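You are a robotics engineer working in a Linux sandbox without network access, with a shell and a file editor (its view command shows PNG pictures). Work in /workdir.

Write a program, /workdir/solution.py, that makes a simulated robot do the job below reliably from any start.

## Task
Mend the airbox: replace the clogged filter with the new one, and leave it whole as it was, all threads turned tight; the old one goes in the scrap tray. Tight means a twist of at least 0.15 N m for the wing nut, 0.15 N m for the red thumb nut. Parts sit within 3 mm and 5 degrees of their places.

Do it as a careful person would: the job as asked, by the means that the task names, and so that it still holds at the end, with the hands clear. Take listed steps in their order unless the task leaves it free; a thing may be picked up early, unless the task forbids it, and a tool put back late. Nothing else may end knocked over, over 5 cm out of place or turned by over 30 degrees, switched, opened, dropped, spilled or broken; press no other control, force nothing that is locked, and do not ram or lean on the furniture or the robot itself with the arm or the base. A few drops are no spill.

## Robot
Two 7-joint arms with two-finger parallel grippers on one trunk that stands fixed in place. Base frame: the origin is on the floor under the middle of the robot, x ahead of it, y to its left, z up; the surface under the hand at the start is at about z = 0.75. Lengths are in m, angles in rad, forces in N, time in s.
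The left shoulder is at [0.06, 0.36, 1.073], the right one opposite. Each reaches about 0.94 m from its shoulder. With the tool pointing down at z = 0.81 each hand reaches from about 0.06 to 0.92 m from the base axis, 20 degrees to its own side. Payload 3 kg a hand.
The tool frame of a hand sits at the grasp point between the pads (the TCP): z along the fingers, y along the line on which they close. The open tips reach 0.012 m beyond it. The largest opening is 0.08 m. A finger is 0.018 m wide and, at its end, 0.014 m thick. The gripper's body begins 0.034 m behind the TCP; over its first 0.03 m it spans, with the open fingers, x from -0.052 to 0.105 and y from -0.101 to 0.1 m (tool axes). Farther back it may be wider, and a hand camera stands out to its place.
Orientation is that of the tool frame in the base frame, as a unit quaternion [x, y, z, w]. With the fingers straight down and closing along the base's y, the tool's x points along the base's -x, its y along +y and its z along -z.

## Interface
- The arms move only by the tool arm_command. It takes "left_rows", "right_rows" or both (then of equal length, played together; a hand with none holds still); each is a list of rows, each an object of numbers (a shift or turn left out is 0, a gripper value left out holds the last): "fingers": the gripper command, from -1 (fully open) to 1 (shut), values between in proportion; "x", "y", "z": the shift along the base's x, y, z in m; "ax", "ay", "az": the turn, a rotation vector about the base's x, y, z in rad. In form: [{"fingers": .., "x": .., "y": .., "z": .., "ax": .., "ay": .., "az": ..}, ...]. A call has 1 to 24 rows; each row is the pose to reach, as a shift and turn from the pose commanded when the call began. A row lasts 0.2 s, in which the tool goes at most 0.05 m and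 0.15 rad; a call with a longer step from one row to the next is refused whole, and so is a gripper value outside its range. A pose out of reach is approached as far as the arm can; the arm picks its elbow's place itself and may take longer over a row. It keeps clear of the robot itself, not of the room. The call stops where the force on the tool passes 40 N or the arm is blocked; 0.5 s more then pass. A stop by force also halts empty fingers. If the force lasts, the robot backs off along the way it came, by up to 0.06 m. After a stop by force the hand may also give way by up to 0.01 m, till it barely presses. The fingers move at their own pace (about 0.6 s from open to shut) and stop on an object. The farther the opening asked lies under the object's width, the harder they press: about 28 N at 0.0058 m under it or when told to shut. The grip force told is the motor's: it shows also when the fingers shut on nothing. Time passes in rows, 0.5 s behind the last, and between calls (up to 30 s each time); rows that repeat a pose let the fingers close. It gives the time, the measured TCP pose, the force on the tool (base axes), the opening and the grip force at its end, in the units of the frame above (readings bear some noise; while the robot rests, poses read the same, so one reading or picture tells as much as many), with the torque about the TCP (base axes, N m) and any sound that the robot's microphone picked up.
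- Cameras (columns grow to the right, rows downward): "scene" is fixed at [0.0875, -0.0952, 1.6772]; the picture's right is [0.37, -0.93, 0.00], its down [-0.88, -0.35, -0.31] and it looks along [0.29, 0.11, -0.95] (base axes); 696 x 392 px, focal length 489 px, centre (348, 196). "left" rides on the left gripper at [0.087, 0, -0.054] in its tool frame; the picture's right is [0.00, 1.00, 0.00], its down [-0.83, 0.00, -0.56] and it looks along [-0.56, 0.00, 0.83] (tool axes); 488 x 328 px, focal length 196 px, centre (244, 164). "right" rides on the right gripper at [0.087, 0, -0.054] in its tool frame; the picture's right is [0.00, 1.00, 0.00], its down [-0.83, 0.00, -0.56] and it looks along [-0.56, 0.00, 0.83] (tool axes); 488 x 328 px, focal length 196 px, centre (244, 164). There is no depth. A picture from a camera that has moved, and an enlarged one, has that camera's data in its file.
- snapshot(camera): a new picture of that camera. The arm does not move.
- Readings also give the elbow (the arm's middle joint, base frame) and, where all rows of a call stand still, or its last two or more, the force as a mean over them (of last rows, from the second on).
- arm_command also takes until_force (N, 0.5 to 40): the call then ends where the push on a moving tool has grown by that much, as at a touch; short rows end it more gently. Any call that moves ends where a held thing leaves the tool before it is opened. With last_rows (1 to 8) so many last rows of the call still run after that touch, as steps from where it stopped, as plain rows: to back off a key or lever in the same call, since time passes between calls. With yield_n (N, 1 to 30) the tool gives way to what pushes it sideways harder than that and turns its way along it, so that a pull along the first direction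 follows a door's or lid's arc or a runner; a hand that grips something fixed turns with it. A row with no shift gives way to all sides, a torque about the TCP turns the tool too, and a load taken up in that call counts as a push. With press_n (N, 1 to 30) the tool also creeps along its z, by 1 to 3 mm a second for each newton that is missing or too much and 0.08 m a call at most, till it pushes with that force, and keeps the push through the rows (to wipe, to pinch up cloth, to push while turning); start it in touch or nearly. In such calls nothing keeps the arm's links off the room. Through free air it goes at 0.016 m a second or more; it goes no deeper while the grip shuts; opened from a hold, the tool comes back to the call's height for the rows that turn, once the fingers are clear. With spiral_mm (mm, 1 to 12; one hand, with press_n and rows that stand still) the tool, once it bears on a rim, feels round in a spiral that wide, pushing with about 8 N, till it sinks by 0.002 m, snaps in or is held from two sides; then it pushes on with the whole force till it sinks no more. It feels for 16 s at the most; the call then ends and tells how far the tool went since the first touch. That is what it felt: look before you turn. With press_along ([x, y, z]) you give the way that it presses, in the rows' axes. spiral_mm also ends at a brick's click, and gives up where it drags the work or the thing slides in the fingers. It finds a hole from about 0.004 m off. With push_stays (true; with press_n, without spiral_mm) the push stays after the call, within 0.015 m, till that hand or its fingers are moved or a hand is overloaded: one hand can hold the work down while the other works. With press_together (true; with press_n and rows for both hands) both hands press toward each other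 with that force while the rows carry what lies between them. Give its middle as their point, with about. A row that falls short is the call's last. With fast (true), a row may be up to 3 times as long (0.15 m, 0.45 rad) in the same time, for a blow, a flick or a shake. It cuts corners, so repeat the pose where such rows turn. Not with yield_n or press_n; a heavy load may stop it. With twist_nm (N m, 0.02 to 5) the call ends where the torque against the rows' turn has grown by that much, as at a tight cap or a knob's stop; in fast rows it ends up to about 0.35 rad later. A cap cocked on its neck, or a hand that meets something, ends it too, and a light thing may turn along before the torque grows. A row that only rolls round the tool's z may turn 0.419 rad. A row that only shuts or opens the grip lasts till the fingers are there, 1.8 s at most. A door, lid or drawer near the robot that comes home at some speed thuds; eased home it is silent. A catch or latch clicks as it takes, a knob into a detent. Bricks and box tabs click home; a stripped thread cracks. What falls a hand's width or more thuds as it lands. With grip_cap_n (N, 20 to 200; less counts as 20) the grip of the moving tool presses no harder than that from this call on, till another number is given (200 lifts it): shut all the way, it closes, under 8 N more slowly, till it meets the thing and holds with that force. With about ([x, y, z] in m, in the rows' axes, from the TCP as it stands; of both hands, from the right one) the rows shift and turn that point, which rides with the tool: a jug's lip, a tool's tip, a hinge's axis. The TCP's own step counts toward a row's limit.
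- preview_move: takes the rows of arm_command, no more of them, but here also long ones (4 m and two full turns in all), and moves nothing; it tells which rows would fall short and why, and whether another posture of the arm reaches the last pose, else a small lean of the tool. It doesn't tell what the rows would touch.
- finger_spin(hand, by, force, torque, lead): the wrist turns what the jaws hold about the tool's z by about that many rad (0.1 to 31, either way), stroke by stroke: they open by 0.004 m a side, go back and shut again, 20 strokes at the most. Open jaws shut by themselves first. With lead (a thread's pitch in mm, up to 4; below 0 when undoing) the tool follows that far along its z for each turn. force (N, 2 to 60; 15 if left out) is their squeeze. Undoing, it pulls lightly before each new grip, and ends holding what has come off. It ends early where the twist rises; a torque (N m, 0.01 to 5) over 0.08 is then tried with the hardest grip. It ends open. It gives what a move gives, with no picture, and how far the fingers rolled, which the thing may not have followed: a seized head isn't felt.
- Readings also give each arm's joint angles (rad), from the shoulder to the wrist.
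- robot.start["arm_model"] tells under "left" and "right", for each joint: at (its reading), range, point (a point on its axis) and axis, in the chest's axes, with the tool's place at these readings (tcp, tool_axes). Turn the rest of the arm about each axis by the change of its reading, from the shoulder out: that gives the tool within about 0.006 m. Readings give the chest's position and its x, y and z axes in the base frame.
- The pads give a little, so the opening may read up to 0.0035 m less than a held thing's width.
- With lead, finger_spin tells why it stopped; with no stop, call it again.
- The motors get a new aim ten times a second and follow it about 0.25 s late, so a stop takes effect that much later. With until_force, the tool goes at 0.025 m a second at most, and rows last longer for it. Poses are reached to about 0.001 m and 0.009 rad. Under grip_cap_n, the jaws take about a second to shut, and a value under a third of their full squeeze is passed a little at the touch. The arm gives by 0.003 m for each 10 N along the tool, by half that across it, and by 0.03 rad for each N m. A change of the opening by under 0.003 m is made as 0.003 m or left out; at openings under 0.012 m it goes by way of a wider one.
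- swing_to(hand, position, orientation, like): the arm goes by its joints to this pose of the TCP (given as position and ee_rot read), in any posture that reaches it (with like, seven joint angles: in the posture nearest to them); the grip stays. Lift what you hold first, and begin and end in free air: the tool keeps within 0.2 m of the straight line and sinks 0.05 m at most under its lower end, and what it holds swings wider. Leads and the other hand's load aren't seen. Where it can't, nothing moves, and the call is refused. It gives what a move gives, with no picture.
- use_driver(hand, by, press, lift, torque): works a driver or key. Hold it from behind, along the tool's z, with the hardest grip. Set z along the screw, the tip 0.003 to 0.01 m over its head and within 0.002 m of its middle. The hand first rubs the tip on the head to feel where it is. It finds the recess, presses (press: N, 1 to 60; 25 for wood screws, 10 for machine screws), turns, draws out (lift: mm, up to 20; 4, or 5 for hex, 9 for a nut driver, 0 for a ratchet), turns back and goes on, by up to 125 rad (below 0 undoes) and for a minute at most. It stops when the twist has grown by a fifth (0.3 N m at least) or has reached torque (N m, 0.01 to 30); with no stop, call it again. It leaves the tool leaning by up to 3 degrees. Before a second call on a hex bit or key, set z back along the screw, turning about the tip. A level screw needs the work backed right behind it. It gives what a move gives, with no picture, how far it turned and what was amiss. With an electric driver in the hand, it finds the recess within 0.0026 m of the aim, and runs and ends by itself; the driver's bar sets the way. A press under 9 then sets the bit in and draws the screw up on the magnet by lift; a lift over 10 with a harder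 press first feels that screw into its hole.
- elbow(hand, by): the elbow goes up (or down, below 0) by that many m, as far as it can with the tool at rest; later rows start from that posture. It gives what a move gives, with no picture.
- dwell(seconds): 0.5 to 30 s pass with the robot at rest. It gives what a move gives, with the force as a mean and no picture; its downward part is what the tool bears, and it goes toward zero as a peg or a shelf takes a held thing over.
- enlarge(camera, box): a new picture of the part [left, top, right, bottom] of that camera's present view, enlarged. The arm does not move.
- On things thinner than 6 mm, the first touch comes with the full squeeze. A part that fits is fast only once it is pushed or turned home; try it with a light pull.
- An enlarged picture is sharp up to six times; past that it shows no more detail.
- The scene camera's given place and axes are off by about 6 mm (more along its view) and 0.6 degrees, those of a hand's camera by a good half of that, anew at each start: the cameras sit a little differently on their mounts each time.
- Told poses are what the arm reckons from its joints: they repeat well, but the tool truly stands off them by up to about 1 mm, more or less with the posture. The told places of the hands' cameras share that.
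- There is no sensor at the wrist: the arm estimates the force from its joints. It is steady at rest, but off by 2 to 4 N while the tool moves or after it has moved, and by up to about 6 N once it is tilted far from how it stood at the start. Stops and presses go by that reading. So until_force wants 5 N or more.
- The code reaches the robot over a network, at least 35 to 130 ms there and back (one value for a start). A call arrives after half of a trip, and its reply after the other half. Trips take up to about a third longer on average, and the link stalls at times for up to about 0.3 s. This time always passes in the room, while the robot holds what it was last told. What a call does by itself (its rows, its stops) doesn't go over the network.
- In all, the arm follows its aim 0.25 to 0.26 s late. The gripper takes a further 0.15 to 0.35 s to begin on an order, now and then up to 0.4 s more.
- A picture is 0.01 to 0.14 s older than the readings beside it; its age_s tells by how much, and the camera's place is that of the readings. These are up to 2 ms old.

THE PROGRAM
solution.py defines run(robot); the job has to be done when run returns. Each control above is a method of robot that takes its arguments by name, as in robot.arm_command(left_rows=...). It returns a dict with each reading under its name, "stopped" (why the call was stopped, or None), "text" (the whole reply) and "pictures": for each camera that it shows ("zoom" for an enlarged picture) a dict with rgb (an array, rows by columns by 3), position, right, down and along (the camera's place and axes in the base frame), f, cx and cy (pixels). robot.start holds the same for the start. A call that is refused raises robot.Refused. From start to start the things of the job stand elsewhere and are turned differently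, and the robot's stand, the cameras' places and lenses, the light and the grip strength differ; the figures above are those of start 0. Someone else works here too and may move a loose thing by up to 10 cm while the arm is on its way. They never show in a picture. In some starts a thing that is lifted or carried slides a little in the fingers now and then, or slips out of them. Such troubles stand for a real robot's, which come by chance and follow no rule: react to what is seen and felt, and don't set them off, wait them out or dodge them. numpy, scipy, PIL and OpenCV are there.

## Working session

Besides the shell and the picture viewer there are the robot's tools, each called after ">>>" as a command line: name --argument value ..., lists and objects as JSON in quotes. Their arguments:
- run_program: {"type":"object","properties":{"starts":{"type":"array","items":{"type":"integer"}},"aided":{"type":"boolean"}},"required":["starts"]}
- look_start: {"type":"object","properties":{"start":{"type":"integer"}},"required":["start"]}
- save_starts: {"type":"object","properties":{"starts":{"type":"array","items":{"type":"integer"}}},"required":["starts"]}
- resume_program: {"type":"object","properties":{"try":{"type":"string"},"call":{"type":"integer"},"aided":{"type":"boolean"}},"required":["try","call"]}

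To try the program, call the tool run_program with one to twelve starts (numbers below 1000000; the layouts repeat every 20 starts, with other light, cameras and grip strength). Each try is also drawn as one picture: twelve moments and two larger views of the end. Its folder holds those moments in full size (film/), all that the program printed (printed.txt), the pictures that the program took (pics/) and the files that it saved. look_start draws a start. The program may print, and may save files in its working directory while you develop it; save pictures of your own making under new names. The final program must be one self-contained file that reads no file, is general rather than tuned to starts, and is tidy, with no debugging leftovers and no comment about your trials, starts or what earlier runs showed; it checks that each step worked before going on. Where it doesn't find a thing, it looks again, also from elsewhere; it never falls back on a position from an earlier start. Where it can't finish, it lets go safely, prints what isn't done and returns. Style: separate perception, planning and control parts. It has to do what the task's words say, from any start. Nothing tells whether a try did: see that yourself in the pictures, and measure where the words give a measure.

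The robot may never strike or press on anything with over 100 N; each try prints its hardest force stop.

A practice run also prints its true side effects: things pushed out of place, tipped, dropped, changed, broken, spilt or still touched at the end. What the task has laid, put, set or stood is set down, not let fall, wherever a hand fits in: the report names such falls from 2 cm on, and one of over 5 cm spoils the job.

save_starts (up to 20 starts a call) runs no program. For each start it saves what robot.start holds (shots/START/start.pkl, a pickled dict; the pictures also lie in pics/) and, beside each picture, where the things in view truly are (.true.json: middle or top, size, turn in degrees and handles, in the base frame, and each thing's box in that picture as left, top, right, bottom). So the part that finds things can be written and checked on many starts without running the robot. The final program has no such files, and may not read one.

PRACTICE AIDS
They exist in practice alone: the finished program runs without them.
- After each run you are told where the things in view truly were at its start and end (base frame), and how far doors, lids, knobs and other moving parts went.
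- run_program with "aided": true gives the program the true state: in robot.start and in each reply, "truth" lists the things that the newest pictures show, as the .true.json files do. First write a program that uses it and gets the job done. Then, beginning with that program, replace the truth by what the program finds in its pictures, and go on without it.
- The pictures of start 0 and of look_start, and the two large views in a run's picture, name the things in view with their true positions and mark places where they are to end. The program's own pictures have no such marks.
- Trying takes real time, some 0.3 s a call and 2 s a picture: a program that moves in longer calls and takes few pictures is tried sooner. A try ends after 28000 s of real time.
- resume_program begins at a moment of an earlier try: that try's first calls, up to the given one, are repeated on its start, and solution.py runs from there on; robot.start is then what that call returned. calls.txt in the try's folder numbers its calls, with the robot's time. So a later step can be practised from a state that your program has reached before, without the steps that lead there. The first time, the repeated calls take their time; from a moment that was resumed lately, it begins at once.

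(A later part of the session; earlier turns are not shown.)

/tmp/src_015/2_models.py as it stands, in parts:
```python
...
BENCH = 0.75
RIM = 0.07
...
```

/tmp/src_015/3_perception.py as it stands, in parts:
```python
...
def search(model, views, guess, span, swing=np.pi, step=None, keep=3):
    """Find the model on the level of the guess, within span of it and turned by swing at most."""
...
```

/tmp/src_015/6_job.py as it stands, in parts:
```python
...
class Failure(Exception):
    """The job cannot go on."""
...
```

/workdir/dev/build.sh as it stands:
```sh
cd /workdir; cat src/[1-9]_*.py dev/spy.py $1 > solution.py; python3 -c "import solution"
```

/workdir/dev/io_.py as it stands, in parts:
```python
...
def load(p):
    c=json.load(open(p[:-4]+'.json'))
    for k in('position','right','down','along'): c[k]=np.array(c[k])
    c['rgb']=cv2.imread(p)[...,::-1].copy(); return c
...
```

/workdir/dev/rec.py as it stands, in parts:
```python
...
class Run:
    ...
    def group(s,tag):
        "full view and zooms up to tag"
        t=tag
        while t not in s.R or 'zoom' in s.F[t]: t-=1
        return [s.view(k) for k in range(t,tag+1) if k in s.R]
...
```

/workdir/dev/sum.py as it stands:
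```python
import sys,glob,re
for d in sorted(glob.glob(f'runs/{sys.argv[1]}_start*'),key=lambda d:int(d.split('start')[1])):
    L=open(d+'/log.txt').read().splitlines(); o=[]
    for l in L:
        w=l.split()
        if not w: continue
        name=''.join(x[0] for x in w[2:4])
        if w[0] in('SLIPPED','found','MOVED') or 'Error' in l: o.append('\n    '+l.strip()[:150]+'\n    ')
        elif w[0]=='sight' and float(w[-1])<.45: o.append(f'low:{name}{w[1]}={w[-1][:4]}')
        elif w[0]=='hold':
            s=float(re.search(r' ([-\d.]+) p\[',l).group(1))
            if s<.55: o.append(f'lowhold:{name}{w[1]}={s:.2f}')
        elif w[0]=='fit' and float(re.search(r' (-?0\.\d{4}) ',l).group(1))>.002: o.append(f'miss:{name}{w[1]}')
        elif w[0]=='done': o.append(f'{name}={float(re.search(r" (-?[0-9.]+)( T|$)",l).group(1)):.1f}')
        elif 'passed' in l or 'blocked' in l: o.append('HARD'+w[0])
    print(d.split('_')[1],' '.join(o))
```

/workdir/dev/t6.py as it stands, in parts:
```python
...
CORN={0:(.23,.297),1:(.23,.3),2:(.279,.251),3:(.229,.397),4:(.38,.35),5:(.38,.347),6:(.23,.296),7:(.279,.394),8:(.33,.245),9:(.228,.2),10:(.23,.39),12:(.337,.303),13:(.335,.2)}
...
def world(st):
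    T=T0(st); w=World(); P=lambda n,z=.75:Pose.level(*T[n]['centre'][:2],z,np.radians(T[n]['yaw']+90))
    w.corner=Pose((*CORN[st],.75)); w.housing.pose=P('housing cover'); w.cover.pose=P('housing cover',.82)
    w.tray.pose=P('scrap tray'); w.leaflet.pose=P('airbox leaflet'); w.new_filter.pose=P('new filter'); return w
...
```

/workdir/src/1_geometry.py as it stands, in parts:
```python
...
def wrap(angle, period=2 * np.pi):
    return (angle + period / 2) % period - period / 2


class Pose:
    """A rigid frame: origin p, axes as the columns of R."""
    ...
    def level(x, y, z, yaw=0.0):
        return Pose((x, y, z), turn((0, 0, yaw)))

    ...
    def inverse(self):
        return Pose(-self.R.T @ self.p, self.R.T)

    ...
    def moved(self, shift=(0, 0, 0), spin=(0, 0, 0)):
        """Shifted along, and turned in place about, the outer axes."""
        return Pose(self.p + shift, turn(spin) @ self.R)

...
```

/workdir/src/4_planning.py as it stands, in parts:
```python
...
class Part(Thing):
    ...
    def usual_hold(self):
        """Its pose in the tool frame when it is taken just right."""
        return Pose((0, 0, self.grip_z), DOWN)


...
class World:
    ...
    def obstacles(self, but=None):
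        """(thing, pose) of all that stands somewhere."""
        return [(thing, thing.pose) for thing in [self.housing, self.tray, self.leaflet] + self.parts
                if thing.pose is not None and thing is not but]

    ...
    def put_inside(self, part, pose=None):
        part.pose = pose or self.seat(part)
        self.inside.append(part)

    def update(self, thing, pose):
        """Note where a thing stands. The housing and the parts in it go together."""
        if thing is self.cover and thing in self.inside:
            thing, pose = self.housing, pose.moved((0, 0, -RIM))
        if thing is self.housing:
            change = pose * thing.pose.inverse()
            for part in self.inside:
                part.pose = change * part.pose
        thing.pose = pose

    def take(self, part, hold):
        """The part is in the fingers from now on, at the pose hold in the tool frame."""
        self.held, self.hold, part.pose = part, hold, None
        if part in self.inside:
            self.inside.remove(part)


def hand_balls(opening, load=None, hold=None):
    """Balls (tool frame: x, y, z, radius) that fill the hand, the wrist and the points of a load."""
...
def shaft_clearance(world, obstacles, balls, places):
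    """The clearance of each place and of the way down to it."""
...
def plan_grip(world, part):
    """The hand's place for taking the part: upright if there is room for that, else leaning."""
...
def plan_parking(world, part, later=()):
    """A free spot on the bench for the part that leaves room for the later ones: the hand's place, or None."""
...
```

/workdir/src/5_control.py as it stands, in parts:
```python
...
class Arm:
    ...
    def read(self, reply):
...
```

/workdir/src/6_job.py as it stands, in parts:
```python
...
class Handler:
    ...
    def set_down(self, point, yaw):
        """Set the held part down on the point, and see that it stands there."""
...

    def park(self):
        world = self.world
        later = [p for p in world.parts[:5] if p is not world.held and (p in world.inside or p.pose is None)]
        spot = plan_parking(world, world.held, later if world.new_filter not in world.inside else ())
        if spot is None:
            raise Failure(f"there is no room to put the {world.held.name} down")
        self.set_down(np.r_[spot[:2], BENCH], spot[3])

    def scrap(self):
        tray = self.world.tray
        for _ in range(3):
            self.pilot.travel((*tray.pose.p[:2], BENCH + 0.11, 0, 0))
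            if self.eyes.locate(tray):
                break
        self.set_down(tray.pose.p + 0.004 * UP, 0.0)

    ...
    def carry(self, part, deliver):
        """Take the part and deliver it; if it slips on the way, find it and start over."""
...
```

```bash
    def __init__(self, handler):
        self.handler, self.eyes, self.arm, self.world = handler, handler.eyes, handler.arm, handler.world

    def reach(self, nut):
        """Bring the fingers round the nut; the wing nut is turned by its hub, with the wings between the fingers."""
        self.handler.reach_for(nut, np.pi / 2 * (nut is self.world.wing_nut))
        return nut.pose.p[2] - self.world.seat(nut).p[2]

    def grip_point(self, nut, rise):
        return np.r_[nut.pose.p[:2], self.world.seat(nut).p[2] + nut.grip_z + np.clip(rise, 0, LOOSE)]

    def stroke(self, nut, way):
        """The hand's yaw at the start of the next stroke, and its sweep; way is 1 to undo, -1 to do up."""
        arm = self.arm
        if nut is not self.world.wing_nut:
            return arm.middle_yaw - 2 * way, 4.0 * way
        start = arm.middle_yaw - 0.8 * way
        start += wrap(arm.aim_yaw - start, np.pi)
        return start, arm.middle_yaw + way * np.pi / 2 - start

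    def leave(self, nut):
        """Let go of the nut and look at it from above. Gives its rise."""
        arm, world = self.arm, self.world
        arm.grip(nut.ready)
        arm.rise(HOVER)
        if nut is world.wing_nut:
            nut.pose = Pose.level(*nut.pose.p, arm.aim_yaw + np.pi / 2)
        for _ in range(2):
            self.eyes.pilot.travel(raised(plan_grip(world, nut), HOVER))
            rise = self.eyes.rise_of(nut)
            if rise is not None:
                return rise
            self.eyes.locate(world.cover if world.cover in world.inside else world.housing)
        raise Failure(f"the {nut.name} is not on its stud")

    def unscrew(self, nut):
        arm = self.arm
        for _ in range(4):
            rise = self.reach(nut)
            start, sweep = self.stroke(nut, 1)
            going = arm.regrip(nut.ready, self.grip_point(nut, rise), start) \
                and arm.twist_through([0.0] + steps(0, 0.6, 0.08) + steps(0.6, sweep, 0.3), 15 * GIVE)
            arm.ease_off()
            while going and rise + sweep * PITCH < LOOSE + 3 * PITCH:
                rise += sweep * PITCH
                start, sweep = self.stroke(nut, 1)
                going = arm.regrip(nut.ready, self.grip_point(nut, rise + 2 * PITCH), start, sweep)
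            if self.leave(nut) > LOOSE - 0.0012 and going:
                return
        raise Failure(f"the {nut.name} does not come loose")

    def run_down(self, nut, rise, until):
        """Spin the free nut down to that rise. False if a stroke was stopped."""
        arm = self.arm
        while rise > until + 0.3 * PITCH:
            start, sweep = self.stroke(nut, -1)
            sweep = max(sweep, (until - rise) / PITCH)
            point = self.grip_point(nut, rise - 2 * PITCH)
            if rise < LOOSE - 2 * PITCH:
                going = arm.regrip(nut.ready, point, start, sweep)
            else:
                going = arm.regrip(nut.ready, point, start) and arm.twist_through([0.0] + steps(0, sweep, 0.25), 6 * GIVE)
                arm.ease_off()
            if not going:
                return False
            rise += sweep * PITCH
        return True

    def tighten(self, nut, rise):
        """Turn the nut in small steps until it resists. Gives the twist that it then bears, or 0."""
        arm = self.arm
        wanted, count, further = (0.27, 4, 0) if nut is self.world.wing_nut else (0.17, 5, 3)
        arm.grip(nut.ready)
        free, felt, twists, left = [], [], [0.0], 0.0
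        for _ in range(6):
            arm.twist_through([-0.08] * 2)
            free.append(arm.felt_twist())
        arm.roll(arm.aim_yaw + 0.48)
        while rise > -8 * PITCH:
            if left <= 0:
                arm.ease_off()
                start, sweep = self.stroke(nut, -1)
                arm.regrip(nut.ready, self.grip_point(nut, rise), start)
                left, unloaded = 0.4 - sweep, arm.push
            angle = 0.07 if twists[-1] > 0.08 else 0.16
            sink = min(0.8 * GIVE * (unloaded + 11 - arm.push), arm.pose.p[2] - self.grip_point(nut, 0)[2] + 0.002)
            if not arm.twist_through([-angle] * 2, sink):
                break
            rise, left = rise - angle * PITCH, left - angle
            felt.append(arm.felt_twist())
            twists = np.array(felt) - np.median(free + felt[:-8])
            note("step", nut, rise / PITCH, twists[-1], arm.twist, arm.push, arm.pose.p[2], peek=twists[-1] > 0.08)
            if len(felt) >= count + further and twists[-count - further:][:count].mean() > wanted and twists[-count:].mean() > TIGHT:
                arm.ease_off()
                return twists[-count:].mean()
        arm.ease_off()
        return 0.0

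    def screw_down(self, nut):
        """Gives the twist that the nut was tightened to."""
        for attempt in range(3):
            rise = self.reach(nut)
            rise, margin = (rise, 8 * PITCH) if attempt else (LOOSE, 3.5 * PITCH)
            twist = self.tighten(nut, min(rise, margin)) if self.run_down(nut, rise, margin) else 0.0
            note("done", nut, twist, peek=True)
            if self.leave(nut) < 0.0015 and twist > TIGHT:
                return twist
        raise Failure(f"the {nut.name} does not come tight")


# ----------------------------------------------------------------------------
# The job
# ----------------------------------------------------------------------------


class Job:
    def __init__(self, robot):
        self.robot, self.arm, self.world = robot, Arm(robot, "right"), World()
        self.pilot = Pilot(self.arm, self.world)
        self.camera = Camera(robot, "right")
        self.eyes = Eyes(self.camera, self.pilot)
        self.handler = Handler(self.eyes)
        self.spanner = Spanner(self.handler)

    def clear_left_arm(self):
        arm = Arm(self.robot, "left")
        arm.move(np.r_[arm.aim.p[:2], 1.15, arm.aim_yaw, 0])
        arm.move((0.32, 0.58, 1.15, 0, 0))

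    def take_off(self, part):
        if part in self.world.nuts:
            self.spanner.unscrew(part)
        self.handler.carry(part, self.handler.park)

    def put_on(self, part):
        self.handler.carry(part, self.handler.install)
        if part in self.world.nuts:
            print(f"The {part.name} is tight at {self.spanner.screw_down(part):.2f} N m.")

    def run(self):
        world = self.world
        self.clear_left_arm()
        self.eyes.survey()
        for part in (*world.thumb_nuts, world.cover):
            self.take_off(part)
        for part in (world.wing_nut, world.plate, world.old_filter):
            world.put_inside(part)
        for part in (world.wing_nut, world.plate):
            self.take_off(part)
        self.handler.carry(world.old_filter, self.handler.scrap)
        for part in (world.new_filter, world.plate, world.wing_nut, world.cover, *world.thumb_nuts):
            self.put_on(part)
        self.pilot.travel((*world.housing.pose.p[:2], 1.0, 0, 0))
        self.eyes.view()


def run(robot):
    try:
        Job(robot).run()
    except Failure as failure:
        print("Not done:", failure)
E
sh dev/build.sh; python3 -m pyflakes solution.py 2>/dev/null | head; cat dev/t6.py | head -21
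```

```text
from bundle import *; from t4 import T0; import time
CORN={0:(.23,.297),1:(.23,.3),2:(.279,.251),3:(.229,.397),4:(.38,.35),5:(.38,.347),6:(.23,.296),7:(.279,.394),8:(.33,.245),9:(.228,.2),10:(.23,.39),12:(.337,.303),13:(.335,.2)}
CORN[9]=(.228,.35)
def world(st):
    T=T0(st); w=World(); P=lambda n,z=.75:Pose.level(*T[n]['centre'][:2],z,np.radians(T[n]['yaw']+90))
    w.corner=Pose((*CORN[st],.75)); w.housing.pose=P('housing cover'); w.cover.pose=P('housing cover',.82)
    w.tray.pose=P('scrap tray'); w.leaflet.pose=P('airbox leaflet'); w.new_filter.pose=P('new filter'); return w
def plot(w,spots,label=''):
    im=np.full((230,420,3),255,np.uint8); px=lambda p:np.c_[(0.5-np.atleast_2d(p)[:,1])*300,(0.92-np.atleast_2d(p)[:,0])*300].astype(np.int32)
    cv2.polylines(im,[px(w.corner.apply([(.6,0,0),(0,0,0),(0,-1.3,0)]))],0,(0,0,0)); cv2.polylines(im,[px(w.corner.apply(CRASH_BAR))],0,(200,0,0),3)
    for r in REACH: cv2.circle(im,tuple(px(SHOULDER)[0].tolist()),int(r*300),(180,180,180))
    for t,p in w.obstacles(): cv2.polylines(im,[cv2.convexHull(px(p.apply(t.model.hull)))],1,(0,0,255))
    for t,s in spots.items():
        p=Pose.level(*s); cv2.fillConvexPoly(im,cv2.convexHull(px(p.apply(t.model.hull))),(0,160,0)); cv2.polylines(im,[px(p.apply([(0,0,0),(-.04,0,0)]))],0,(255,0,255))
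    cv2.putText(im,label,(3,15),0,.5,(0,0,0)); return im
if __name__=='__main__':
    ims=[]
    for st in CORN:
        if st==1: continue
        w=world(st); t0=time.time(); sp=plan_parking(w,w.parts[:5]); ims.append(plot(w,sp,f'{st} n={len(sp)} {time.time()-t0:.1f}s'))
    save(ims,3)
```

```bash
cd /workdir && python3 - <<'E'
s=open('src/4_planning.py').read()
s=s.replace('''        if thing is self.cover and thing in self.inside:
            thing, pose = self.housing, pose.moved((0, 0, -RIM))
        if thing is self.housing:
            change = pose * thing.pose.inverse()
            for part in self.inside:
                part.pose = change * part.pose
        thing.pose = pose
''','''        if thing is self.housing or (thing is self.cover and thing in self.inside):
            housing = Pose.level(*pose.p[:2], BENCH, wrap(pose.yaw, np.pi))
            for part in self.inside:
                part.pose = housing * self.housing.pose.inverse() * part.pose
            self.housing.pose = housing
        if thing is not self.housing:
            thing.pose = pose
''')
open('src/4_planning.py','w').write(s)
E
cat > dev/t20.py <<'E'
from t6 import *
for st in CORN:
    w=world(st); t0=time.time(); w.inside=[w.cover]; o=[]
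    for n in w.thumb_nuts: w.put_inside(n)
    for p in (*w.thumb_nuts,w.cover,w.wing_nut,w.plate):
        w.take(p,p.usual_hold()); later=[q for q in w.parts[:5] if q is not p and (q in w.inside or q.pose is None)]
        s=plan_parking(w,p,later); w.held=None
        if s is None: o.append('NONE'); continue
        p.pose=Pose.level(*s[:2],.75,s[3])
    g=[plan_grip(w,p) for p in w.parts if p.pose is not None]
    print(st,f'{time.time()-t0:.1f}s',o,[(round(x[3],1),x[4]) for x in g], [round(float(shaft_clearance(w,w.obstacles(but=p),hand_balls(p.ready),plan_grip(w,p)[None])[0]),3) for p in w.parts if p.pose is not None])
E
cd dev && python3 t20.py | sed 's/np.float64//g; s/[()]//g' ; cd .. ; sh dev/build.sh
```

```text
Traceback (most recent call last):
  File "/workdir/dev/t20.py", line 3, in <module>
    w=world(st); t0=time.time(); w.inside=[w.cover]; o=[]
  File "/workdir/dev/t6.py", line 5, in world
    T=T0(st); w=World(); P=lambda n,z=.75:Pose.level(*T[n]['centre'][:2],z,np.radians(T[n]['yaw']+90))
  File "/workdir/dev/t4.py", line 8, in T0
    for t in json.load(open(f'shots/{st%20}/pics/000_{c}.true.json'))['things']:
                       ~~~~^^^^^^^^^^^^^^^^^^^^^^^^^^^^^^^^^^^^^^^^^
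FileNotFoundError: [Errno 2] No such file or directory: 'shots/0/pics/000_scene.true.json'
```

```bash
cd /workdir && python3 dev/t20.py | sed 's/np.float64//g; s/[()]//g'
```

```text
0 8.5s [] [0.5, 0.0, 0.5, 0.0, 0.5, 0.0, -0.5, 0.0, -0.5, 0.0, 1.0, 0.0] [0.021, 0.02, 0.019, 0.033, 0.034, 0.035]
1 10.2s [] [0.0, 0.0, 1.0, 0.0, 1.0, 0.0, 1.6, 0.0, 1.6, 0.0, 0.0, 0.0] [0.018, 0.021, 0.02, 0.039, 0.033, 0.03]
2 10.7s [] [0.5, 0.0, 1.0, 0.0, -0.5, 0.0, 0.0, 0.0, 2.1, 0.0, 0.0, 0.0] [0.023, 0.032, 0.024, 0.047, 0.024, 0.034]
3 7.3s [] [0.0, 0.0, 2.1, 0.0, 0.0, 0.0, 0.8, 0.0, -1.0, 0.0, 1.0, 0.0] [0.02, 0.014, 0.019, 0.052, 0.025, 0.03]
4 7.6s [] [-0.5, 0.0, 1.6, 0.0, 0.0, 0.0, 1.0, 0.0, 0.0, 0.0, 0.0, 0.0] [0.018, 0.013, 0.025, 0.034, 0.026, 0.059]
5 8.6s [] [1.6, 0.0, 0.0, 0.0, -0.5, 0.0, 0.0, 0.0, -1.0, 0.0, -0.5, 0.0] [0.02, 0.016, 0.021, 0.044, 0.027, 0.037]
6 8.0s [] [0.0, 0.0, -0.5, 0.0, 0.0, 0.0, 0.0, 0.0, -1.0, 0.0, 1.6, 0.0] [0.018, 0.016, 0.022, 0.038, 0.027, 0.04]
7 9.4s [] [0.0, 0.0, -1.0, 0.0, 0.0, 0.0, -0.5, 0.0, 1.6, 0.0, 0.0, 0.0] [0.014, 0.02, 0.028, 0.038, 0.029, 0.033]
8 11.2s [] [0.0, 0.0, 0.0, 0.0, -1.0, 0.0, 0.0, 0.0, -1.0, 0.0, -0.5, 0.0] [0.02, 0.029, 0.026, 0.044, 0.025, 0.049]
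9 8.7s [] [0.0, 0.0, -1.0, 0.0, 1.0, 0.0, -0.3, 0.0, 1.6, 0.0, 0.0, 0.0] [0.012, 0.017, 0.017, 0.024, 0.014, 0.072]
10 7.8s [] [-0.5, 0.0, 0.0, 0.0, 0.0, 0.0, 1.3, 0.0, 1.0, 0.0, 1.6, 0.0] [0.019, 0.02, 0.028, 0.05, 0.024, 0.039]
12 10.2s [] [1.0, 0.0, -0.5, 0.0, 0.0, 0.0, 1.0, 0.0, -0.5, 0.0, 0.0, 0.0] [0.035, 0.015, 0.018, 0.033, 0.028, 0.056]
13 11.1s [] [0.0, 0.0, 1.6, 0.0, 0.0, 0.0, 0.0, 0.0, -0.5, 0.0, 0.0, 0.0] [0.029, 0.027, 0.019, 0.037, 0.027, 0.06]
```

```bash
cd /workdir && python3 - <<'E'
s=open('src/6_job.py').read()
old=s[s.index('    def park(self):'):s.index('    def scrap(self):')]
s=s.replace(old,'''    def park(self, part):
        world = self.world
        later = [p for p in world.parts[:5] if p is not part and (p in world.inside or p.pose is None)]
        spot = plan_parking(world, part, later if world.new_filter not in world.inside else ())
        if spot is None:
            raise Failure(f"there is no room to put the {part.name} down")
        self.carry(part, lambda: self.set_down(np.r_[spot[:2], BENCH], spot[3]))

''')
s=s.replace("self.handler.carry(part, self.handler.park)","self.handler.park(part)")
open('src/6_job.py','w').write(s)
s=open('dev/sum.py').read()
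s=s.replace("        elif w[0]=='done':","        elif w[0]=='felt': o.append(f'felt={float(re.search(r\" (-?0\\.\\d{4}) \",l).group(1))*1e3:.1f}')\n        elif w[0]=='done':").replace(':.1f}\')\n        elif \'passed\'',':.2f}\')\n        elif \'passed\'')
open('dev/sum.py','w').write(s)
E
cat dev/sum.py | tail -6; sh dev/build.sh
```

```text
            if s<.55: o.append(f'lowhold:{name}{w[1]}={s:.2f}')
        elif w[0]=='fit' and float(re.search(r' (-?0\.\d{4}) ',l).group(1))>.002: o.append(f'miss:{name}{w[1]}')
        elif w[0]=='felt': o.append(f'felt={float(re.search(r" (-?0\.\d{4}) ",l).group(1))*1e3:.1f}')
        elif w[0]=='done': o.append(f'{name}={float(re.search(r" (-?[0-9.]+)( T|$)",l).group(1)):.2f}')
        elif 'passed' in l or 'blocked' in l: o.append('HARD'+w[0])
    print(d.split('_')[1],' '.join(o))
```

>>> run_program --starts '[20,22,23,25,26,29,13,14,17,18]' --aided true

```text
start 20: the program ran to its end; ended at 618 s after 362 calls; force stops 0; side effects: ab wing is still touched; picture: runs/017_start20/film.png
truly, at the start (base frame, m): air filter housing middle [0.377, -0.069, 0.795], turned -103.0 degrees; new filter middle [0.349, -0.277, 0.779], turned -87.0 degrees; housing cover middle [0.364, -0.065, 0.836], turned -103.0 degrees; red thumb nut middle [0.382, 0.012, 0.833], turned -103.0 degrees; red thumb nut middle [0.345, -0.143, 0.833], turned -103.0 degrees; scrap tray top [0.348, 0.138, 0.754], turned -95.0 degrees; airbox leaflet middle [0.647, -0.074, 0.883], turned -96.0 degrees; scrap tray middle [0.348, 0.138, 0.765], turned -95.0 degrees
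truly, at the end (base frame, m): air filter housing middle [0.378, -0.066, 0.795], turned -101.0 degrees; new filter middle [0.364, -0.064, 0.783], turned -149.0 degrees; filter end plate middle [0.364, -0.063, 0.819], turned -91.0 degrees; housing cover middle [0.348, -0.459, 0.766], turned -90.0 degrees; wing nut middle [0.364, -0.063, 0.835], turned -141.0 degrees; red thumb nut middle [0.492, -0.292, 0.759], turned -56.0 degrees; clogged filter middle [0.346, 0.138, 0.783], turned -108.0 degrees; scrap tray top [0.348, 0.138, 0.754], turned -95.0 degrees; scrap tray middle [0.348, 0.138, 0.765], turned -95.0 degrees; airbox leaflet middle [0.647, -0.074, 0.883], turned -96.0 degrees
 1580, in call
    r = getattr(s.r, name)(**kw)
           ~~~~~~~~~~~~^^
Refused: row 1 steps farther than a row can; nothing moved

cpu 30

start 22: the program ran to its end; ended at 644 s after 357 calls; force stops 0; side effects: ab wing is still touched; picture: runs/017_start22/film.png
truly, at the start (base frame, m): air filter housing middle [0.469, -0.102, 0.795], turned -83.0 degrees; new filter middle [0.507, -0.424, 0.779], turned -100.0 degrees; housing cover middle [0.455, -0.103, 0.836], turned -83.0 degrees; red thumb nut middle [0.446, -0.024, 0.833], turned -83.0 degrees; red thumb nut middle [0.464, -0.183, 0.833], turned -83.0 degrees; scrap tray top [0.423, 0.146, 0.754], turned -64.0 degrees; scrap tray middle [0.423, 0.146, 0.765], turned -64.0 degrees; airbox leaflet middle [0.746, -0.084, 0.883], turned -83.0 degrees
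truly, at the end (base frame, m): air filter housing middle [0.466, -0.108, 0.795], turned -94.0 degrees; new filter middle [0.451, -0.108, 0.783], turned -104.0 degrees; filter end plate middle [0.451, -0.107, 0.819], turned -89.0 degrees; housing cover middle [0.364, -0.349, 0.766], turned -90.0 degrees; wing nut middle [0.452, -0.107, 0.835], turned 50.0 degrees; red thumb nut middle [0.387, -0.518, 0.759], turned -57.0 degrees; red thumb nut middle [0.592, 0.154, 0.759], turned -118.0 degrees; clogged filter middle [0.424, 0.146, 0.783], turned -89.0 degrees; scrap tray middle [0.423, 0.146, 0.765], turned -64.0 degrees; airbox leaflet middle [0.746, -0.084, 0.883], turned -83.0 degrees
 1580, in call
    r = getattr(s.r, name)(**kw)
           ~~~~~~~~~~~~^^
Refused: row 1 steps farther than a row can; nothing moved

cpu 31

start 23: the program ran to its end; ended at 242 s after 121 calls; force stops 0; side effects: ab knob1 is still touched; picture: runs/017_start23/film.png
truly, at the start (base frame, m): air filter housing middle [0.369, 0.045, 0.795], turned -92.0 degrees; new filter middle [0.424, -0.173, 0.779], turned 11.0 degrees; housing cover middle [0.355, 0.046, 0.836], turned -92.0 degrees; red thumb nut middle [0.358, 0.126, 0.833], turned -92.0 degrees; red thumb nut middle [0.352, -0.034, 0.833], turned -92.0 degrees; scrap tray top [0.381, 0.297, 0.754], turned -100.0 degrees; scrap tray middle [0.381, 0.297, 0.765], turned -100.0 degrees; airbox leaflet middle [0.6, 0.126, 0.883], turned -83.0 degrees
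truly, at the end (base frame, m): air filter housing middle [0.368, 0.047, 0.795], turned -92.0 degrees; housing cover middle [0.354, 0.048, 0.836], turned -92.0 degrees; red thumb nut middle [0.276, 0.325, 0.954], turned -87.0 degrees; scrap tray top [0.381, 0.297, 0.754], turned -100.0 degrees; scrap tray middle [0.381, 0.297, 0.765], turned -100.0 degrees; airbox leaflet middle [0.6, 0.126, 0.883], turned -83.0 degrees
Not done: no safe way for the hand
cpu 11

start 25: the program ran to its end; ended at 637 s after 366 calls; force stops 0; side effects: ab wing is still touched; picture: runs/017_start25/film.png
truly, at the start (base frame, m): air filter housing middle [0.486, -0.03, 0.795], turned -93.0 degrees; new filter middle [0.572, -0.237, 0.779], turned -133.0 degrees; housing cover middle [0.472, -0.03, 0.836], turned -93.0 degrees; red thumb nut middle [0.476, 0.05, 0.833], turned -93.0 degrees; red thumb nut middle [0.468, -0.11, 0.833], turned -93.0 degrees; scrap tray top [0.502, 0.164, 0.754], turned -84.0 degrees; airbox leaflet middle [0.701, 0.099, 0.883], turned -93.0 degrees; scrap tray middle [0.502, 0.164, 0.765], turned -84.0 degrees
truly, at the end (base frame, m): air filter housing middle [0.485, -0.026, 0.795], turned -83.0 degrees; new filter middle [0.471, -0.027, 0.783], turned -96.0 degrees; filter end plate middle [0.471, -0.027, 0.819], turned -72.0 degrees; housing cover middle [0.451, -0.398, 0.766], turned -90.0 degrees; wing nut middle [0.471, -0.028, 0.835], turned -128.0 degrees; red thumb nut middle [0.571, -0.399, 0.759], turned -86.0 degrees; red thumb nut middle [0.475, 0.261, 0.759], turned 2.0 degrees; clogged filter middle [0.502, 0.163, 0.783], turned -81.0 degrees; scrap tray top [0.502, 0.164, 0.754], turned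 -84.0 degrees; scrap tray middle [0.502, 0.164, 0.765], turned -84.0 degrees; airbox leaflet middle [0.701, 0.099, 0.883], turned -93.0 degrees
 1580, in call
    r = getattr(s.r, name)(**kw)
           ~~~~~~~~~~~~^^
Refused: row 1 steps farther than a row can; nothing moved

cpu 30

start 26: the program ran to its end; ended at 613 s after 357 calls; force stops 0; side effects: ab wing is still touched; picture: runs/017_start26/film.png
truly, at the start (base frame, m): air filter housing middle [0.358, -0.081, 0.795], turned -100.0 degrees; new filter middle [0.355, -0.277, 0.779], turned -106.0 degrees; housing cover middle [0.344, -0.079, 0.836], turned -100.0 degrees; red thumb nut middle [0.359, 0.0, 0.833], turned -100.0 degrees; red thumb nut middle [0.33, -0.157, 0.833], turned -100.0 degrees; airbox leaflet middle [0.607, -0.136, 0.883], turned -93.0 degrees; scrap tray middle [0.391, 0.166, 0.765], turned -86.0 degrees
truly, at the end (base frame, m): air filter housing middle [0.357, -0.079, 0.795], turned -97.0 degrees; new filter middle [0.343, -0.077, 0.783], turned 158.0 degrees; filter end plate middle [0.343, -0.078, 0.819], turned -84.0 degrees; housing cover middle [0.348, -0.459, 0.766], turned -90.0 degrees; wing nut middle [0.343, -0.078, 0.835], turned -143.0 degrees; red thumb nut middle [0.503, 0.117, 0.759], turned -117.0 degrees; red thumb nut middle [0.491, 0.189, 0.759], turned -86.0 degrees; clogged filter middle [0.39, 0.165, 0.783], turned -93.0 degrees; scrap tray top [0.391, 0.165, 0.754], turned -86.0 degrees; scrap tray middle [0.391, 0.165, 0.765], turned -86.0 degrees; airbox leaflet middle [0.607, -0.136, 0.883], turned -93.0 degrees
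 1580, in call
    r = getattr(s.r, name)(**kw)
           ~~~~~~~~~~~~^^
Refused: row 1 steps farther than a row can; nothing moved

cpu 27

start 29: the program ran to its end; ended at 641 s after 359 calls; force stops 0; side effects: ab wing is still touched; picture: runs/017_start29/film.png
truly, at the start (base frame, m): air filter housing middle [0.394, -0.027, 0.795], turned -104.0 degrees; new filter middle [0.366, -0.311, 0.779], turned 11.0 degrees; housing cover middle [0.38, -0.024, 0.836], turned -104.0 degrees; red thumb nut middle [0.399, 0.054, 0.833], turned -104.0 degrees; red thumb nut middle [0.361, -0.102, 0.833], turned -104.0 degrees; scrap tray top [0.364, 0.261, 0.754], turned -86.0 degrees; airbox leaflet middle [0.667, -0.066, 0.883], turned -102.0 degrees; scrap tray middle [0.364, 0.261, 0.765], turned -86.0 degrees
truly, at the end (base frame, m): air filter housing middle [0.39, -0.031, 0.795], turned -110.0 degrees; new filter middle [0.377, -0.026, 0.783], turned -8.0 degrees; filter end plate middle [0.377, -0.026, 0.819], turned -104.0 degrees; housing cover middle [0.518, 0.183, 0.766], turned -105.0 degrees; wing nut middle [0.377, -0.027, 0.835], turned -153.0 degrees; red thumb nut middle [0.505, -0.236, 0.759], turned -87.0 degrees; red thumb nut middle [0.289, 0.135, 0.759], turned -147.0 degrees; clogged filter middle [0.364, 0.261, 0.783], turned -89.0 degrees; airbox leaflet middle [0.667, -0.066, 0.883], turned -102.0 degrees; scrap tray middle [0.364, 0.261, 0.765], turned -86.0 degrees
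 1580, in call
    r = getattr(s.r, name)(**kw)
           ~~~~~~~~~~~~^^
Refused: row 1 steps farther than a row can; nothing moved

cpu 28

start 13: the program ran to its end; ended at 639 s after 376 calls; force stops 0; side effects: ab wing is still touched; picture: runs/017_start13/film.png
truly, at the start (base frame, m): air filter housing middle [0.515, -0.159, 0.795], turned -91.0 degrees; new filter middle [0.565, -0.421, 0.779], turned 129.0 degrees; housing cover middle [0.501, -0.159, 0.836], turned -91.0 degrees; red thumb nut middle [0.502, -0.079, 0.833], turned -91.0 degrees; red thumb nut middle [0.5, -0.239, 0.833], turned -91.0 degrees; scrap tray top [0.482, 0.077, 0.754], turned -84.0 degrees; scrap tray middle [0.482, 0.077, 0.765], turned -84.0 degrees; airbox leaflet middle [0.797, -0.189, 0.883], turned -88.0 degrees
truly, at the end (base frame, m): air filter housing middle [0.514, -0.158, 0.795], turned -79.0 degrees; new filter middle [0.5, -0.161, 0.783], turned 140.0 degrees; filter end plate middle [0.5, -0.161, 0.819], turned 114.0 degrees; housing cover middle [0.424, -0.404, 0.766], turned -90.0 degrees; wing nut middle [0.5, -0.16, 0.835], turned -130.0 degrees; red thumb nut middle [0.436, -0.572, 0.759], turned -60.0 degrees; clogged filter middle [0.482, 0.078, 0.783], turned -79.0 degrees; scrap tray middle [0.482, 0.077, 0.765], turned -84.0 degrees; airbox leaflet middle [0.797, -0.189, 0.883], turned -88.0 degrees
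 1580, in call
    r = getattr(s.r, name)(**kw)
           ~~~~~~~~~~~~^^
Refused: row 1 steps farther than a row can; nothing moved

cpu 33

start 14: the program ran to its end; ended at 666 s after 358 calls; force stops 0; side effects: ab wing is still touched; picture: runs/017_start14/film.png
truly, at the start (base frame, m): air filter housing middle [0.45, -0.116, 0.795], turned -76.0 degrees; new filter middle [0.361, -0.352, 0.779], turned 61.0 degrees; housing cover middle [0.436, -0.12, 0.836], turned -76.0 degrees; red thumb nut middle [0.417, -0.042, 0.833], turned -76.0 degrees; red thumb nut middle [0.456, -0.197, 0.833], turned -76.0 degrees; scrap tray top [0.408, 0.143, 0.754], turned -101.0 degrees; scrap tray middle [0.408, 0.143, 0.765], turned -101.0 degrees; airbox leaflet middle [0.695, -0.077, 0.883], turned -87.0 degrees
truly, at the end (base frame, m): air filter housing middle [0.453, -0.113, 0.795], turned -72.0 degrees; new filter middle [0.44, -0.118, 0.783], turned 109.0 degrees; filter end plate middle [0.44, -0.118, 0.819], turned -95.0 degrees; housing cover middle [0.531, -0.362, 0.766], turned -60.0 degrees; wing nut middle [0.44, -0.117, 0.835], turned -119.0 degrees; red thumb nut middle [0.352, -0.554, 0.759], turned -58.0 degrees; red thumb nut middle [0.506, 0.118, 0.759], turned -84.0 degrees; clogged filter middle [0.406, 0.142, 0.783], turned -93.0 degrees; scrap tray top [0.408, 0.143, 0.754], turned -101.0 degrees; airbox leaflet middle [0.695, -0.077, 0.883], turned -87.0 degrees; scrap tray middle [0.408, 0.143, 0.765], turned -101.0 degrees
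 1580, in call
    r = getattr(s.r, name)(**kw)
           ~~~~~~~~~~~~^^
Refused: row 1 steps farther than a row can; nothing moved

cpu 31

start 17: the program ran to its end; ended at 266 s after 140 calls; force stops 0; side effects: ab lid is still touched; picture: runs/017_start17/film.png
truly, at the start (base frame, m): air filter housing middle [0.399, 0.022, 0.795], turned -94.0 degrees; new filter middle [0.427, -0.254, 0.779], turned -159.0 degrees; housing cover middle [0.385, 0.023, 0.836], turned -94.0 degrees; red thumb nut middle [0.391, 0.103, 0.833], turned -94.0 degrees; red thumb nut middle [0.379, -0.057, 0.833], turned -94.0 degrees; scrap tray top [0.311, 0.214, 0.754], turned -89.0 degrees; airbox leaflet middle [0.661, 0.019, 0.883], turned -100.0 degrees; scrap tray middle [0.311, 0.214, 0.765], turned -89.0 degrees
truly, at the end (base frame, m): air filter housing middle [0.398, 0.021, 0.795], turned -93.0 degrees; new filter middle [0.427, -0.254, 0.779], turned -159.0 degrees; housing cover middle [0.361, -0.387, 0.811], turned -45.0 degrees; red thumb nut middle [0.301, -0.147, 0.759], turned -29.0 degrees
Not done: something is in the way of the cover
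cpu 14

start 18: the program ran to its end; ended at 644 s after 379 calls; force stops 0; side effects: ab wing is still touched; picture: runs/017_start18/film.png
truly, at the start (base frame, m): air filter housing middle [0.462, -0.004, 0.795], turned -93.0 degrees; new filter middle [0.447, -0.265, 0.779], turned 42.0 degrees; housing cover middle [0.448, -0.004, 0.836], turned -93.0 degrees; red thumb nut middle [0.452, 0.076, 0.833], turned -93.0 degrees; red thumb nut middle [0.443, -0.083, 0.833], turned -93.0 degrees; scrap tray top [0.503, 0.276, 0.754], turned -105.0 degrees; scrap tray middle [0.503, 0.276, 0.765], turned -105.0 degrees; airbox leaflet middle [0.717, -0.009, 0.883], turned -94.0 degrees
truly, at the end (base frame, m): air filter housing middle [0.464, -0.007, 0.795], turned -102.0 degrees; new filter middle [0.45, -0.004, 0.783], turned 29.0 degrees; filter end plate middle [0.45, -0.005, 0.819], turned -73.0 degrees; housing cover middle [0.35, -0.42, 0.766], turned -89.0 degrees; wing nut middle [0.45, -0.005, 0.835], turned 36.0 degrees; red thumb nut middle [0.314, -0.157, 0.759], turned -26.0 degrees; red thumb nut middle [0.326, -0.241, 0.759], turned -86.0 degrees; clogged filter middle [0.506, 0.276, 0.783], turned -89.0 degrees; scrap tray top [0.503, 0.276, 0.754], turned -105.0 degrees; airbox leaflet middle [0.717, -0.009, 0.883], turned -94.0 degrees; scrap tray middle [0.503, 0.276, 0.765], turned -105.0 degrees
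 1580, in call
    r = getattr(s.r, name)(**kw)
           ~~~~~~~~~~~~^^
Refused: row 1 steps farther than a row can; nothing moved

cpu 29
```

```bash
cd /workdir && python3 dev/sum.py 017 | cut -c1-250; tail -9 runs/017_start23/log.txt | cut -c1-170; tail -5 runs/017_start17/log.txt | cut -c1-220; grep -h -E '^(calib|surr)' runs/017_start*/log.txt | paste - - | cut -c1-130; python3 - <<'E'
import pickle
for s in (22,25,13,18):
    R=pickle.load(open(f'runs/017_start{s}/views.pkl','rb')); o=[]; last=None
    for r in R:
        h=[t for t in r['truth'] if 'filter housing' in t['name'] and 'centre' in t]
        if h and h[0]['yaw']!=last: last=h[0]['yaw']; o.append((r['tag'],last))
    print(s,o)
E
```

```text
start13 low:epc280=0.36
start14 
start17 HARDc139 HARDc140
start18 
    SLIPPED c135 cover [ 0.45 -0.    0.87] T([0.448, -0.004, 0.836], -93.0, 0) H([0.463, -0.005], -93.0)
     low:epc291=0.13
start20 
start22 miss:wnc318 felt=-1.9
start23 
start25 
start26 
start29 miss:wnc318 felt=-1.9
  c113 t232 n8  p[0.2918, 0.2839, 0.8806] y-0.01 F[-0.1, -2.3, 0.8] Mz0.15 w0.023 g30.3  
  c114 t232 n2  p[0.2921, 0.2836, 0.8807] y-0.01 F[-0.1, -2.3, 0.7] Mz0.14 w0.023 g29.1  
  c115 t233 n2  p[0.2921, 0.2836, 0.8807] y-0.01 F[0.0, -2.2, 0.7] Mz0.14 w0.023 g30.1  
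  c116 t235 n4  p[0.2915, 0.2838, 0.9801] y-0.01 F[-1.2, -1.4, 0.6] Mz0.12 w0.023 g30.2  
  c117 t237 n9  p[0.354, 0.0463, 0.9797] y-0.00 F[-1.7, 0.3, 0.4] Mz0.02 w0.023 g29.5  
  c118 t240 n10  p[0.2754, 0.3252, 0.98] y-0.00 F[-1.5, -1.3, 1.2] Mz0.1 w0.023 g30.0  
  c119 t240 n6  p[0.2755, 0.3257, 0.9652] y-0.00 F[0.2, -0.3, 1.0] Mz0.15 w0.023 g30.0  
  c120 t241 n6  p[0.2753, 0.3253, 0.9638] y-0.00 F[0.6, 0.3, 2.0] Mz0.11 w0.023 g29.7  
  c121 t242 n6  p[0.2753, 0.3253, 0.9639] y-0.00 F[0.6, 0.2, 1.9] Mz0.12 w0.023 g30.1  
  c136 t264 n3  p[0.3619, -0.3864, 0.815] y0.79 F[1.1, -1.4, 0.3] Mz0.23 w0.0541 g28.0  
hold c138 cover at[0.3603, -0.3872, 0.7948] yaw45.7 err[-0.64 -0.2  -0.17] tyaw45.0 tilt0 0.7542 p[ 1.74  0.52 20.16] r[ 0.01  0.23 -0.53]
  c139 t265 n1  p[0.3611, -0.3869, 0.8143] y0.79 F[-0.5, -1.4, -0.9] Mz0.01 w0.0541 g27.6 STOP row 1 : arm was blocked (arm near robot's body); commanded p 
  c140 t266 n9 {'until_force': 7} p[0.3609, -0.387, 0.8142] y0.79 F[-1.1, -1.2, -1.9] Mz0.11 w0.0541 g27.4 STOP row 2 : arm was blocked (arm near robot's body); commanded p 
down c140 cover 0.0440
calibrated c28 [3.68 4.94 2.22] 0.5953	surroundings c28 0.8842 0.8140 0.8872 0.6001
calibrated c28 [ 0.35  3.52 -3.56] 0.5767	surroundings c28 0.8636 0.9052 0.8961 0.7200
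calibrated c28 [ 0.83  0.94 -4.37] 0.5622	surroundings c28 0.8069 0.8819 0.5332 0.5886
calibrated c28 [ 0.64 -0.56 -3.13] 0.6407	surroundings c28 0.8897 0.9198 0.4800 0.7405
calibrated c28 [ 0.08 -1.16  0.08] 0.4788	surroundings c28 0.8699 0.9051 0.7420 0.7012
calibrated c28 [-1.24 -3.92  0.23] 0.5706	surroundings c28 0.8765 0.8774 0.9012 0.6454
calibrated c28 [ 0.42 -1.37 -9.93] 0.5570	surroundings c28 0.8445 0.9128 0.4879 0.6178
calibrated c28 [ 1.8  -4.07 -2.93] 0.5987	surroundings c28 0.7664 0.9054 0.7949 0.6549
calibrated c28 [ 0.94  0.83 -2.8 ] 0.5821	surroundings c28 0.9048 0.9292 0.7200 0.7261
calibrated c28 [ 2.23 -4.32 -4.98] 0.6176	surroundings c28 0.8271 0.9181 0.5469 0.7678
22 [(5, -83.0), (175, -82.0), (323, -81.0)]
25 [(5, -93.0), (100, -92.0), (176, -82.0)]
13 [(5, -91.0), (100, -90.0), (174, -78.0)]
18 [(5, -93.0), (190, -92.0)]
```

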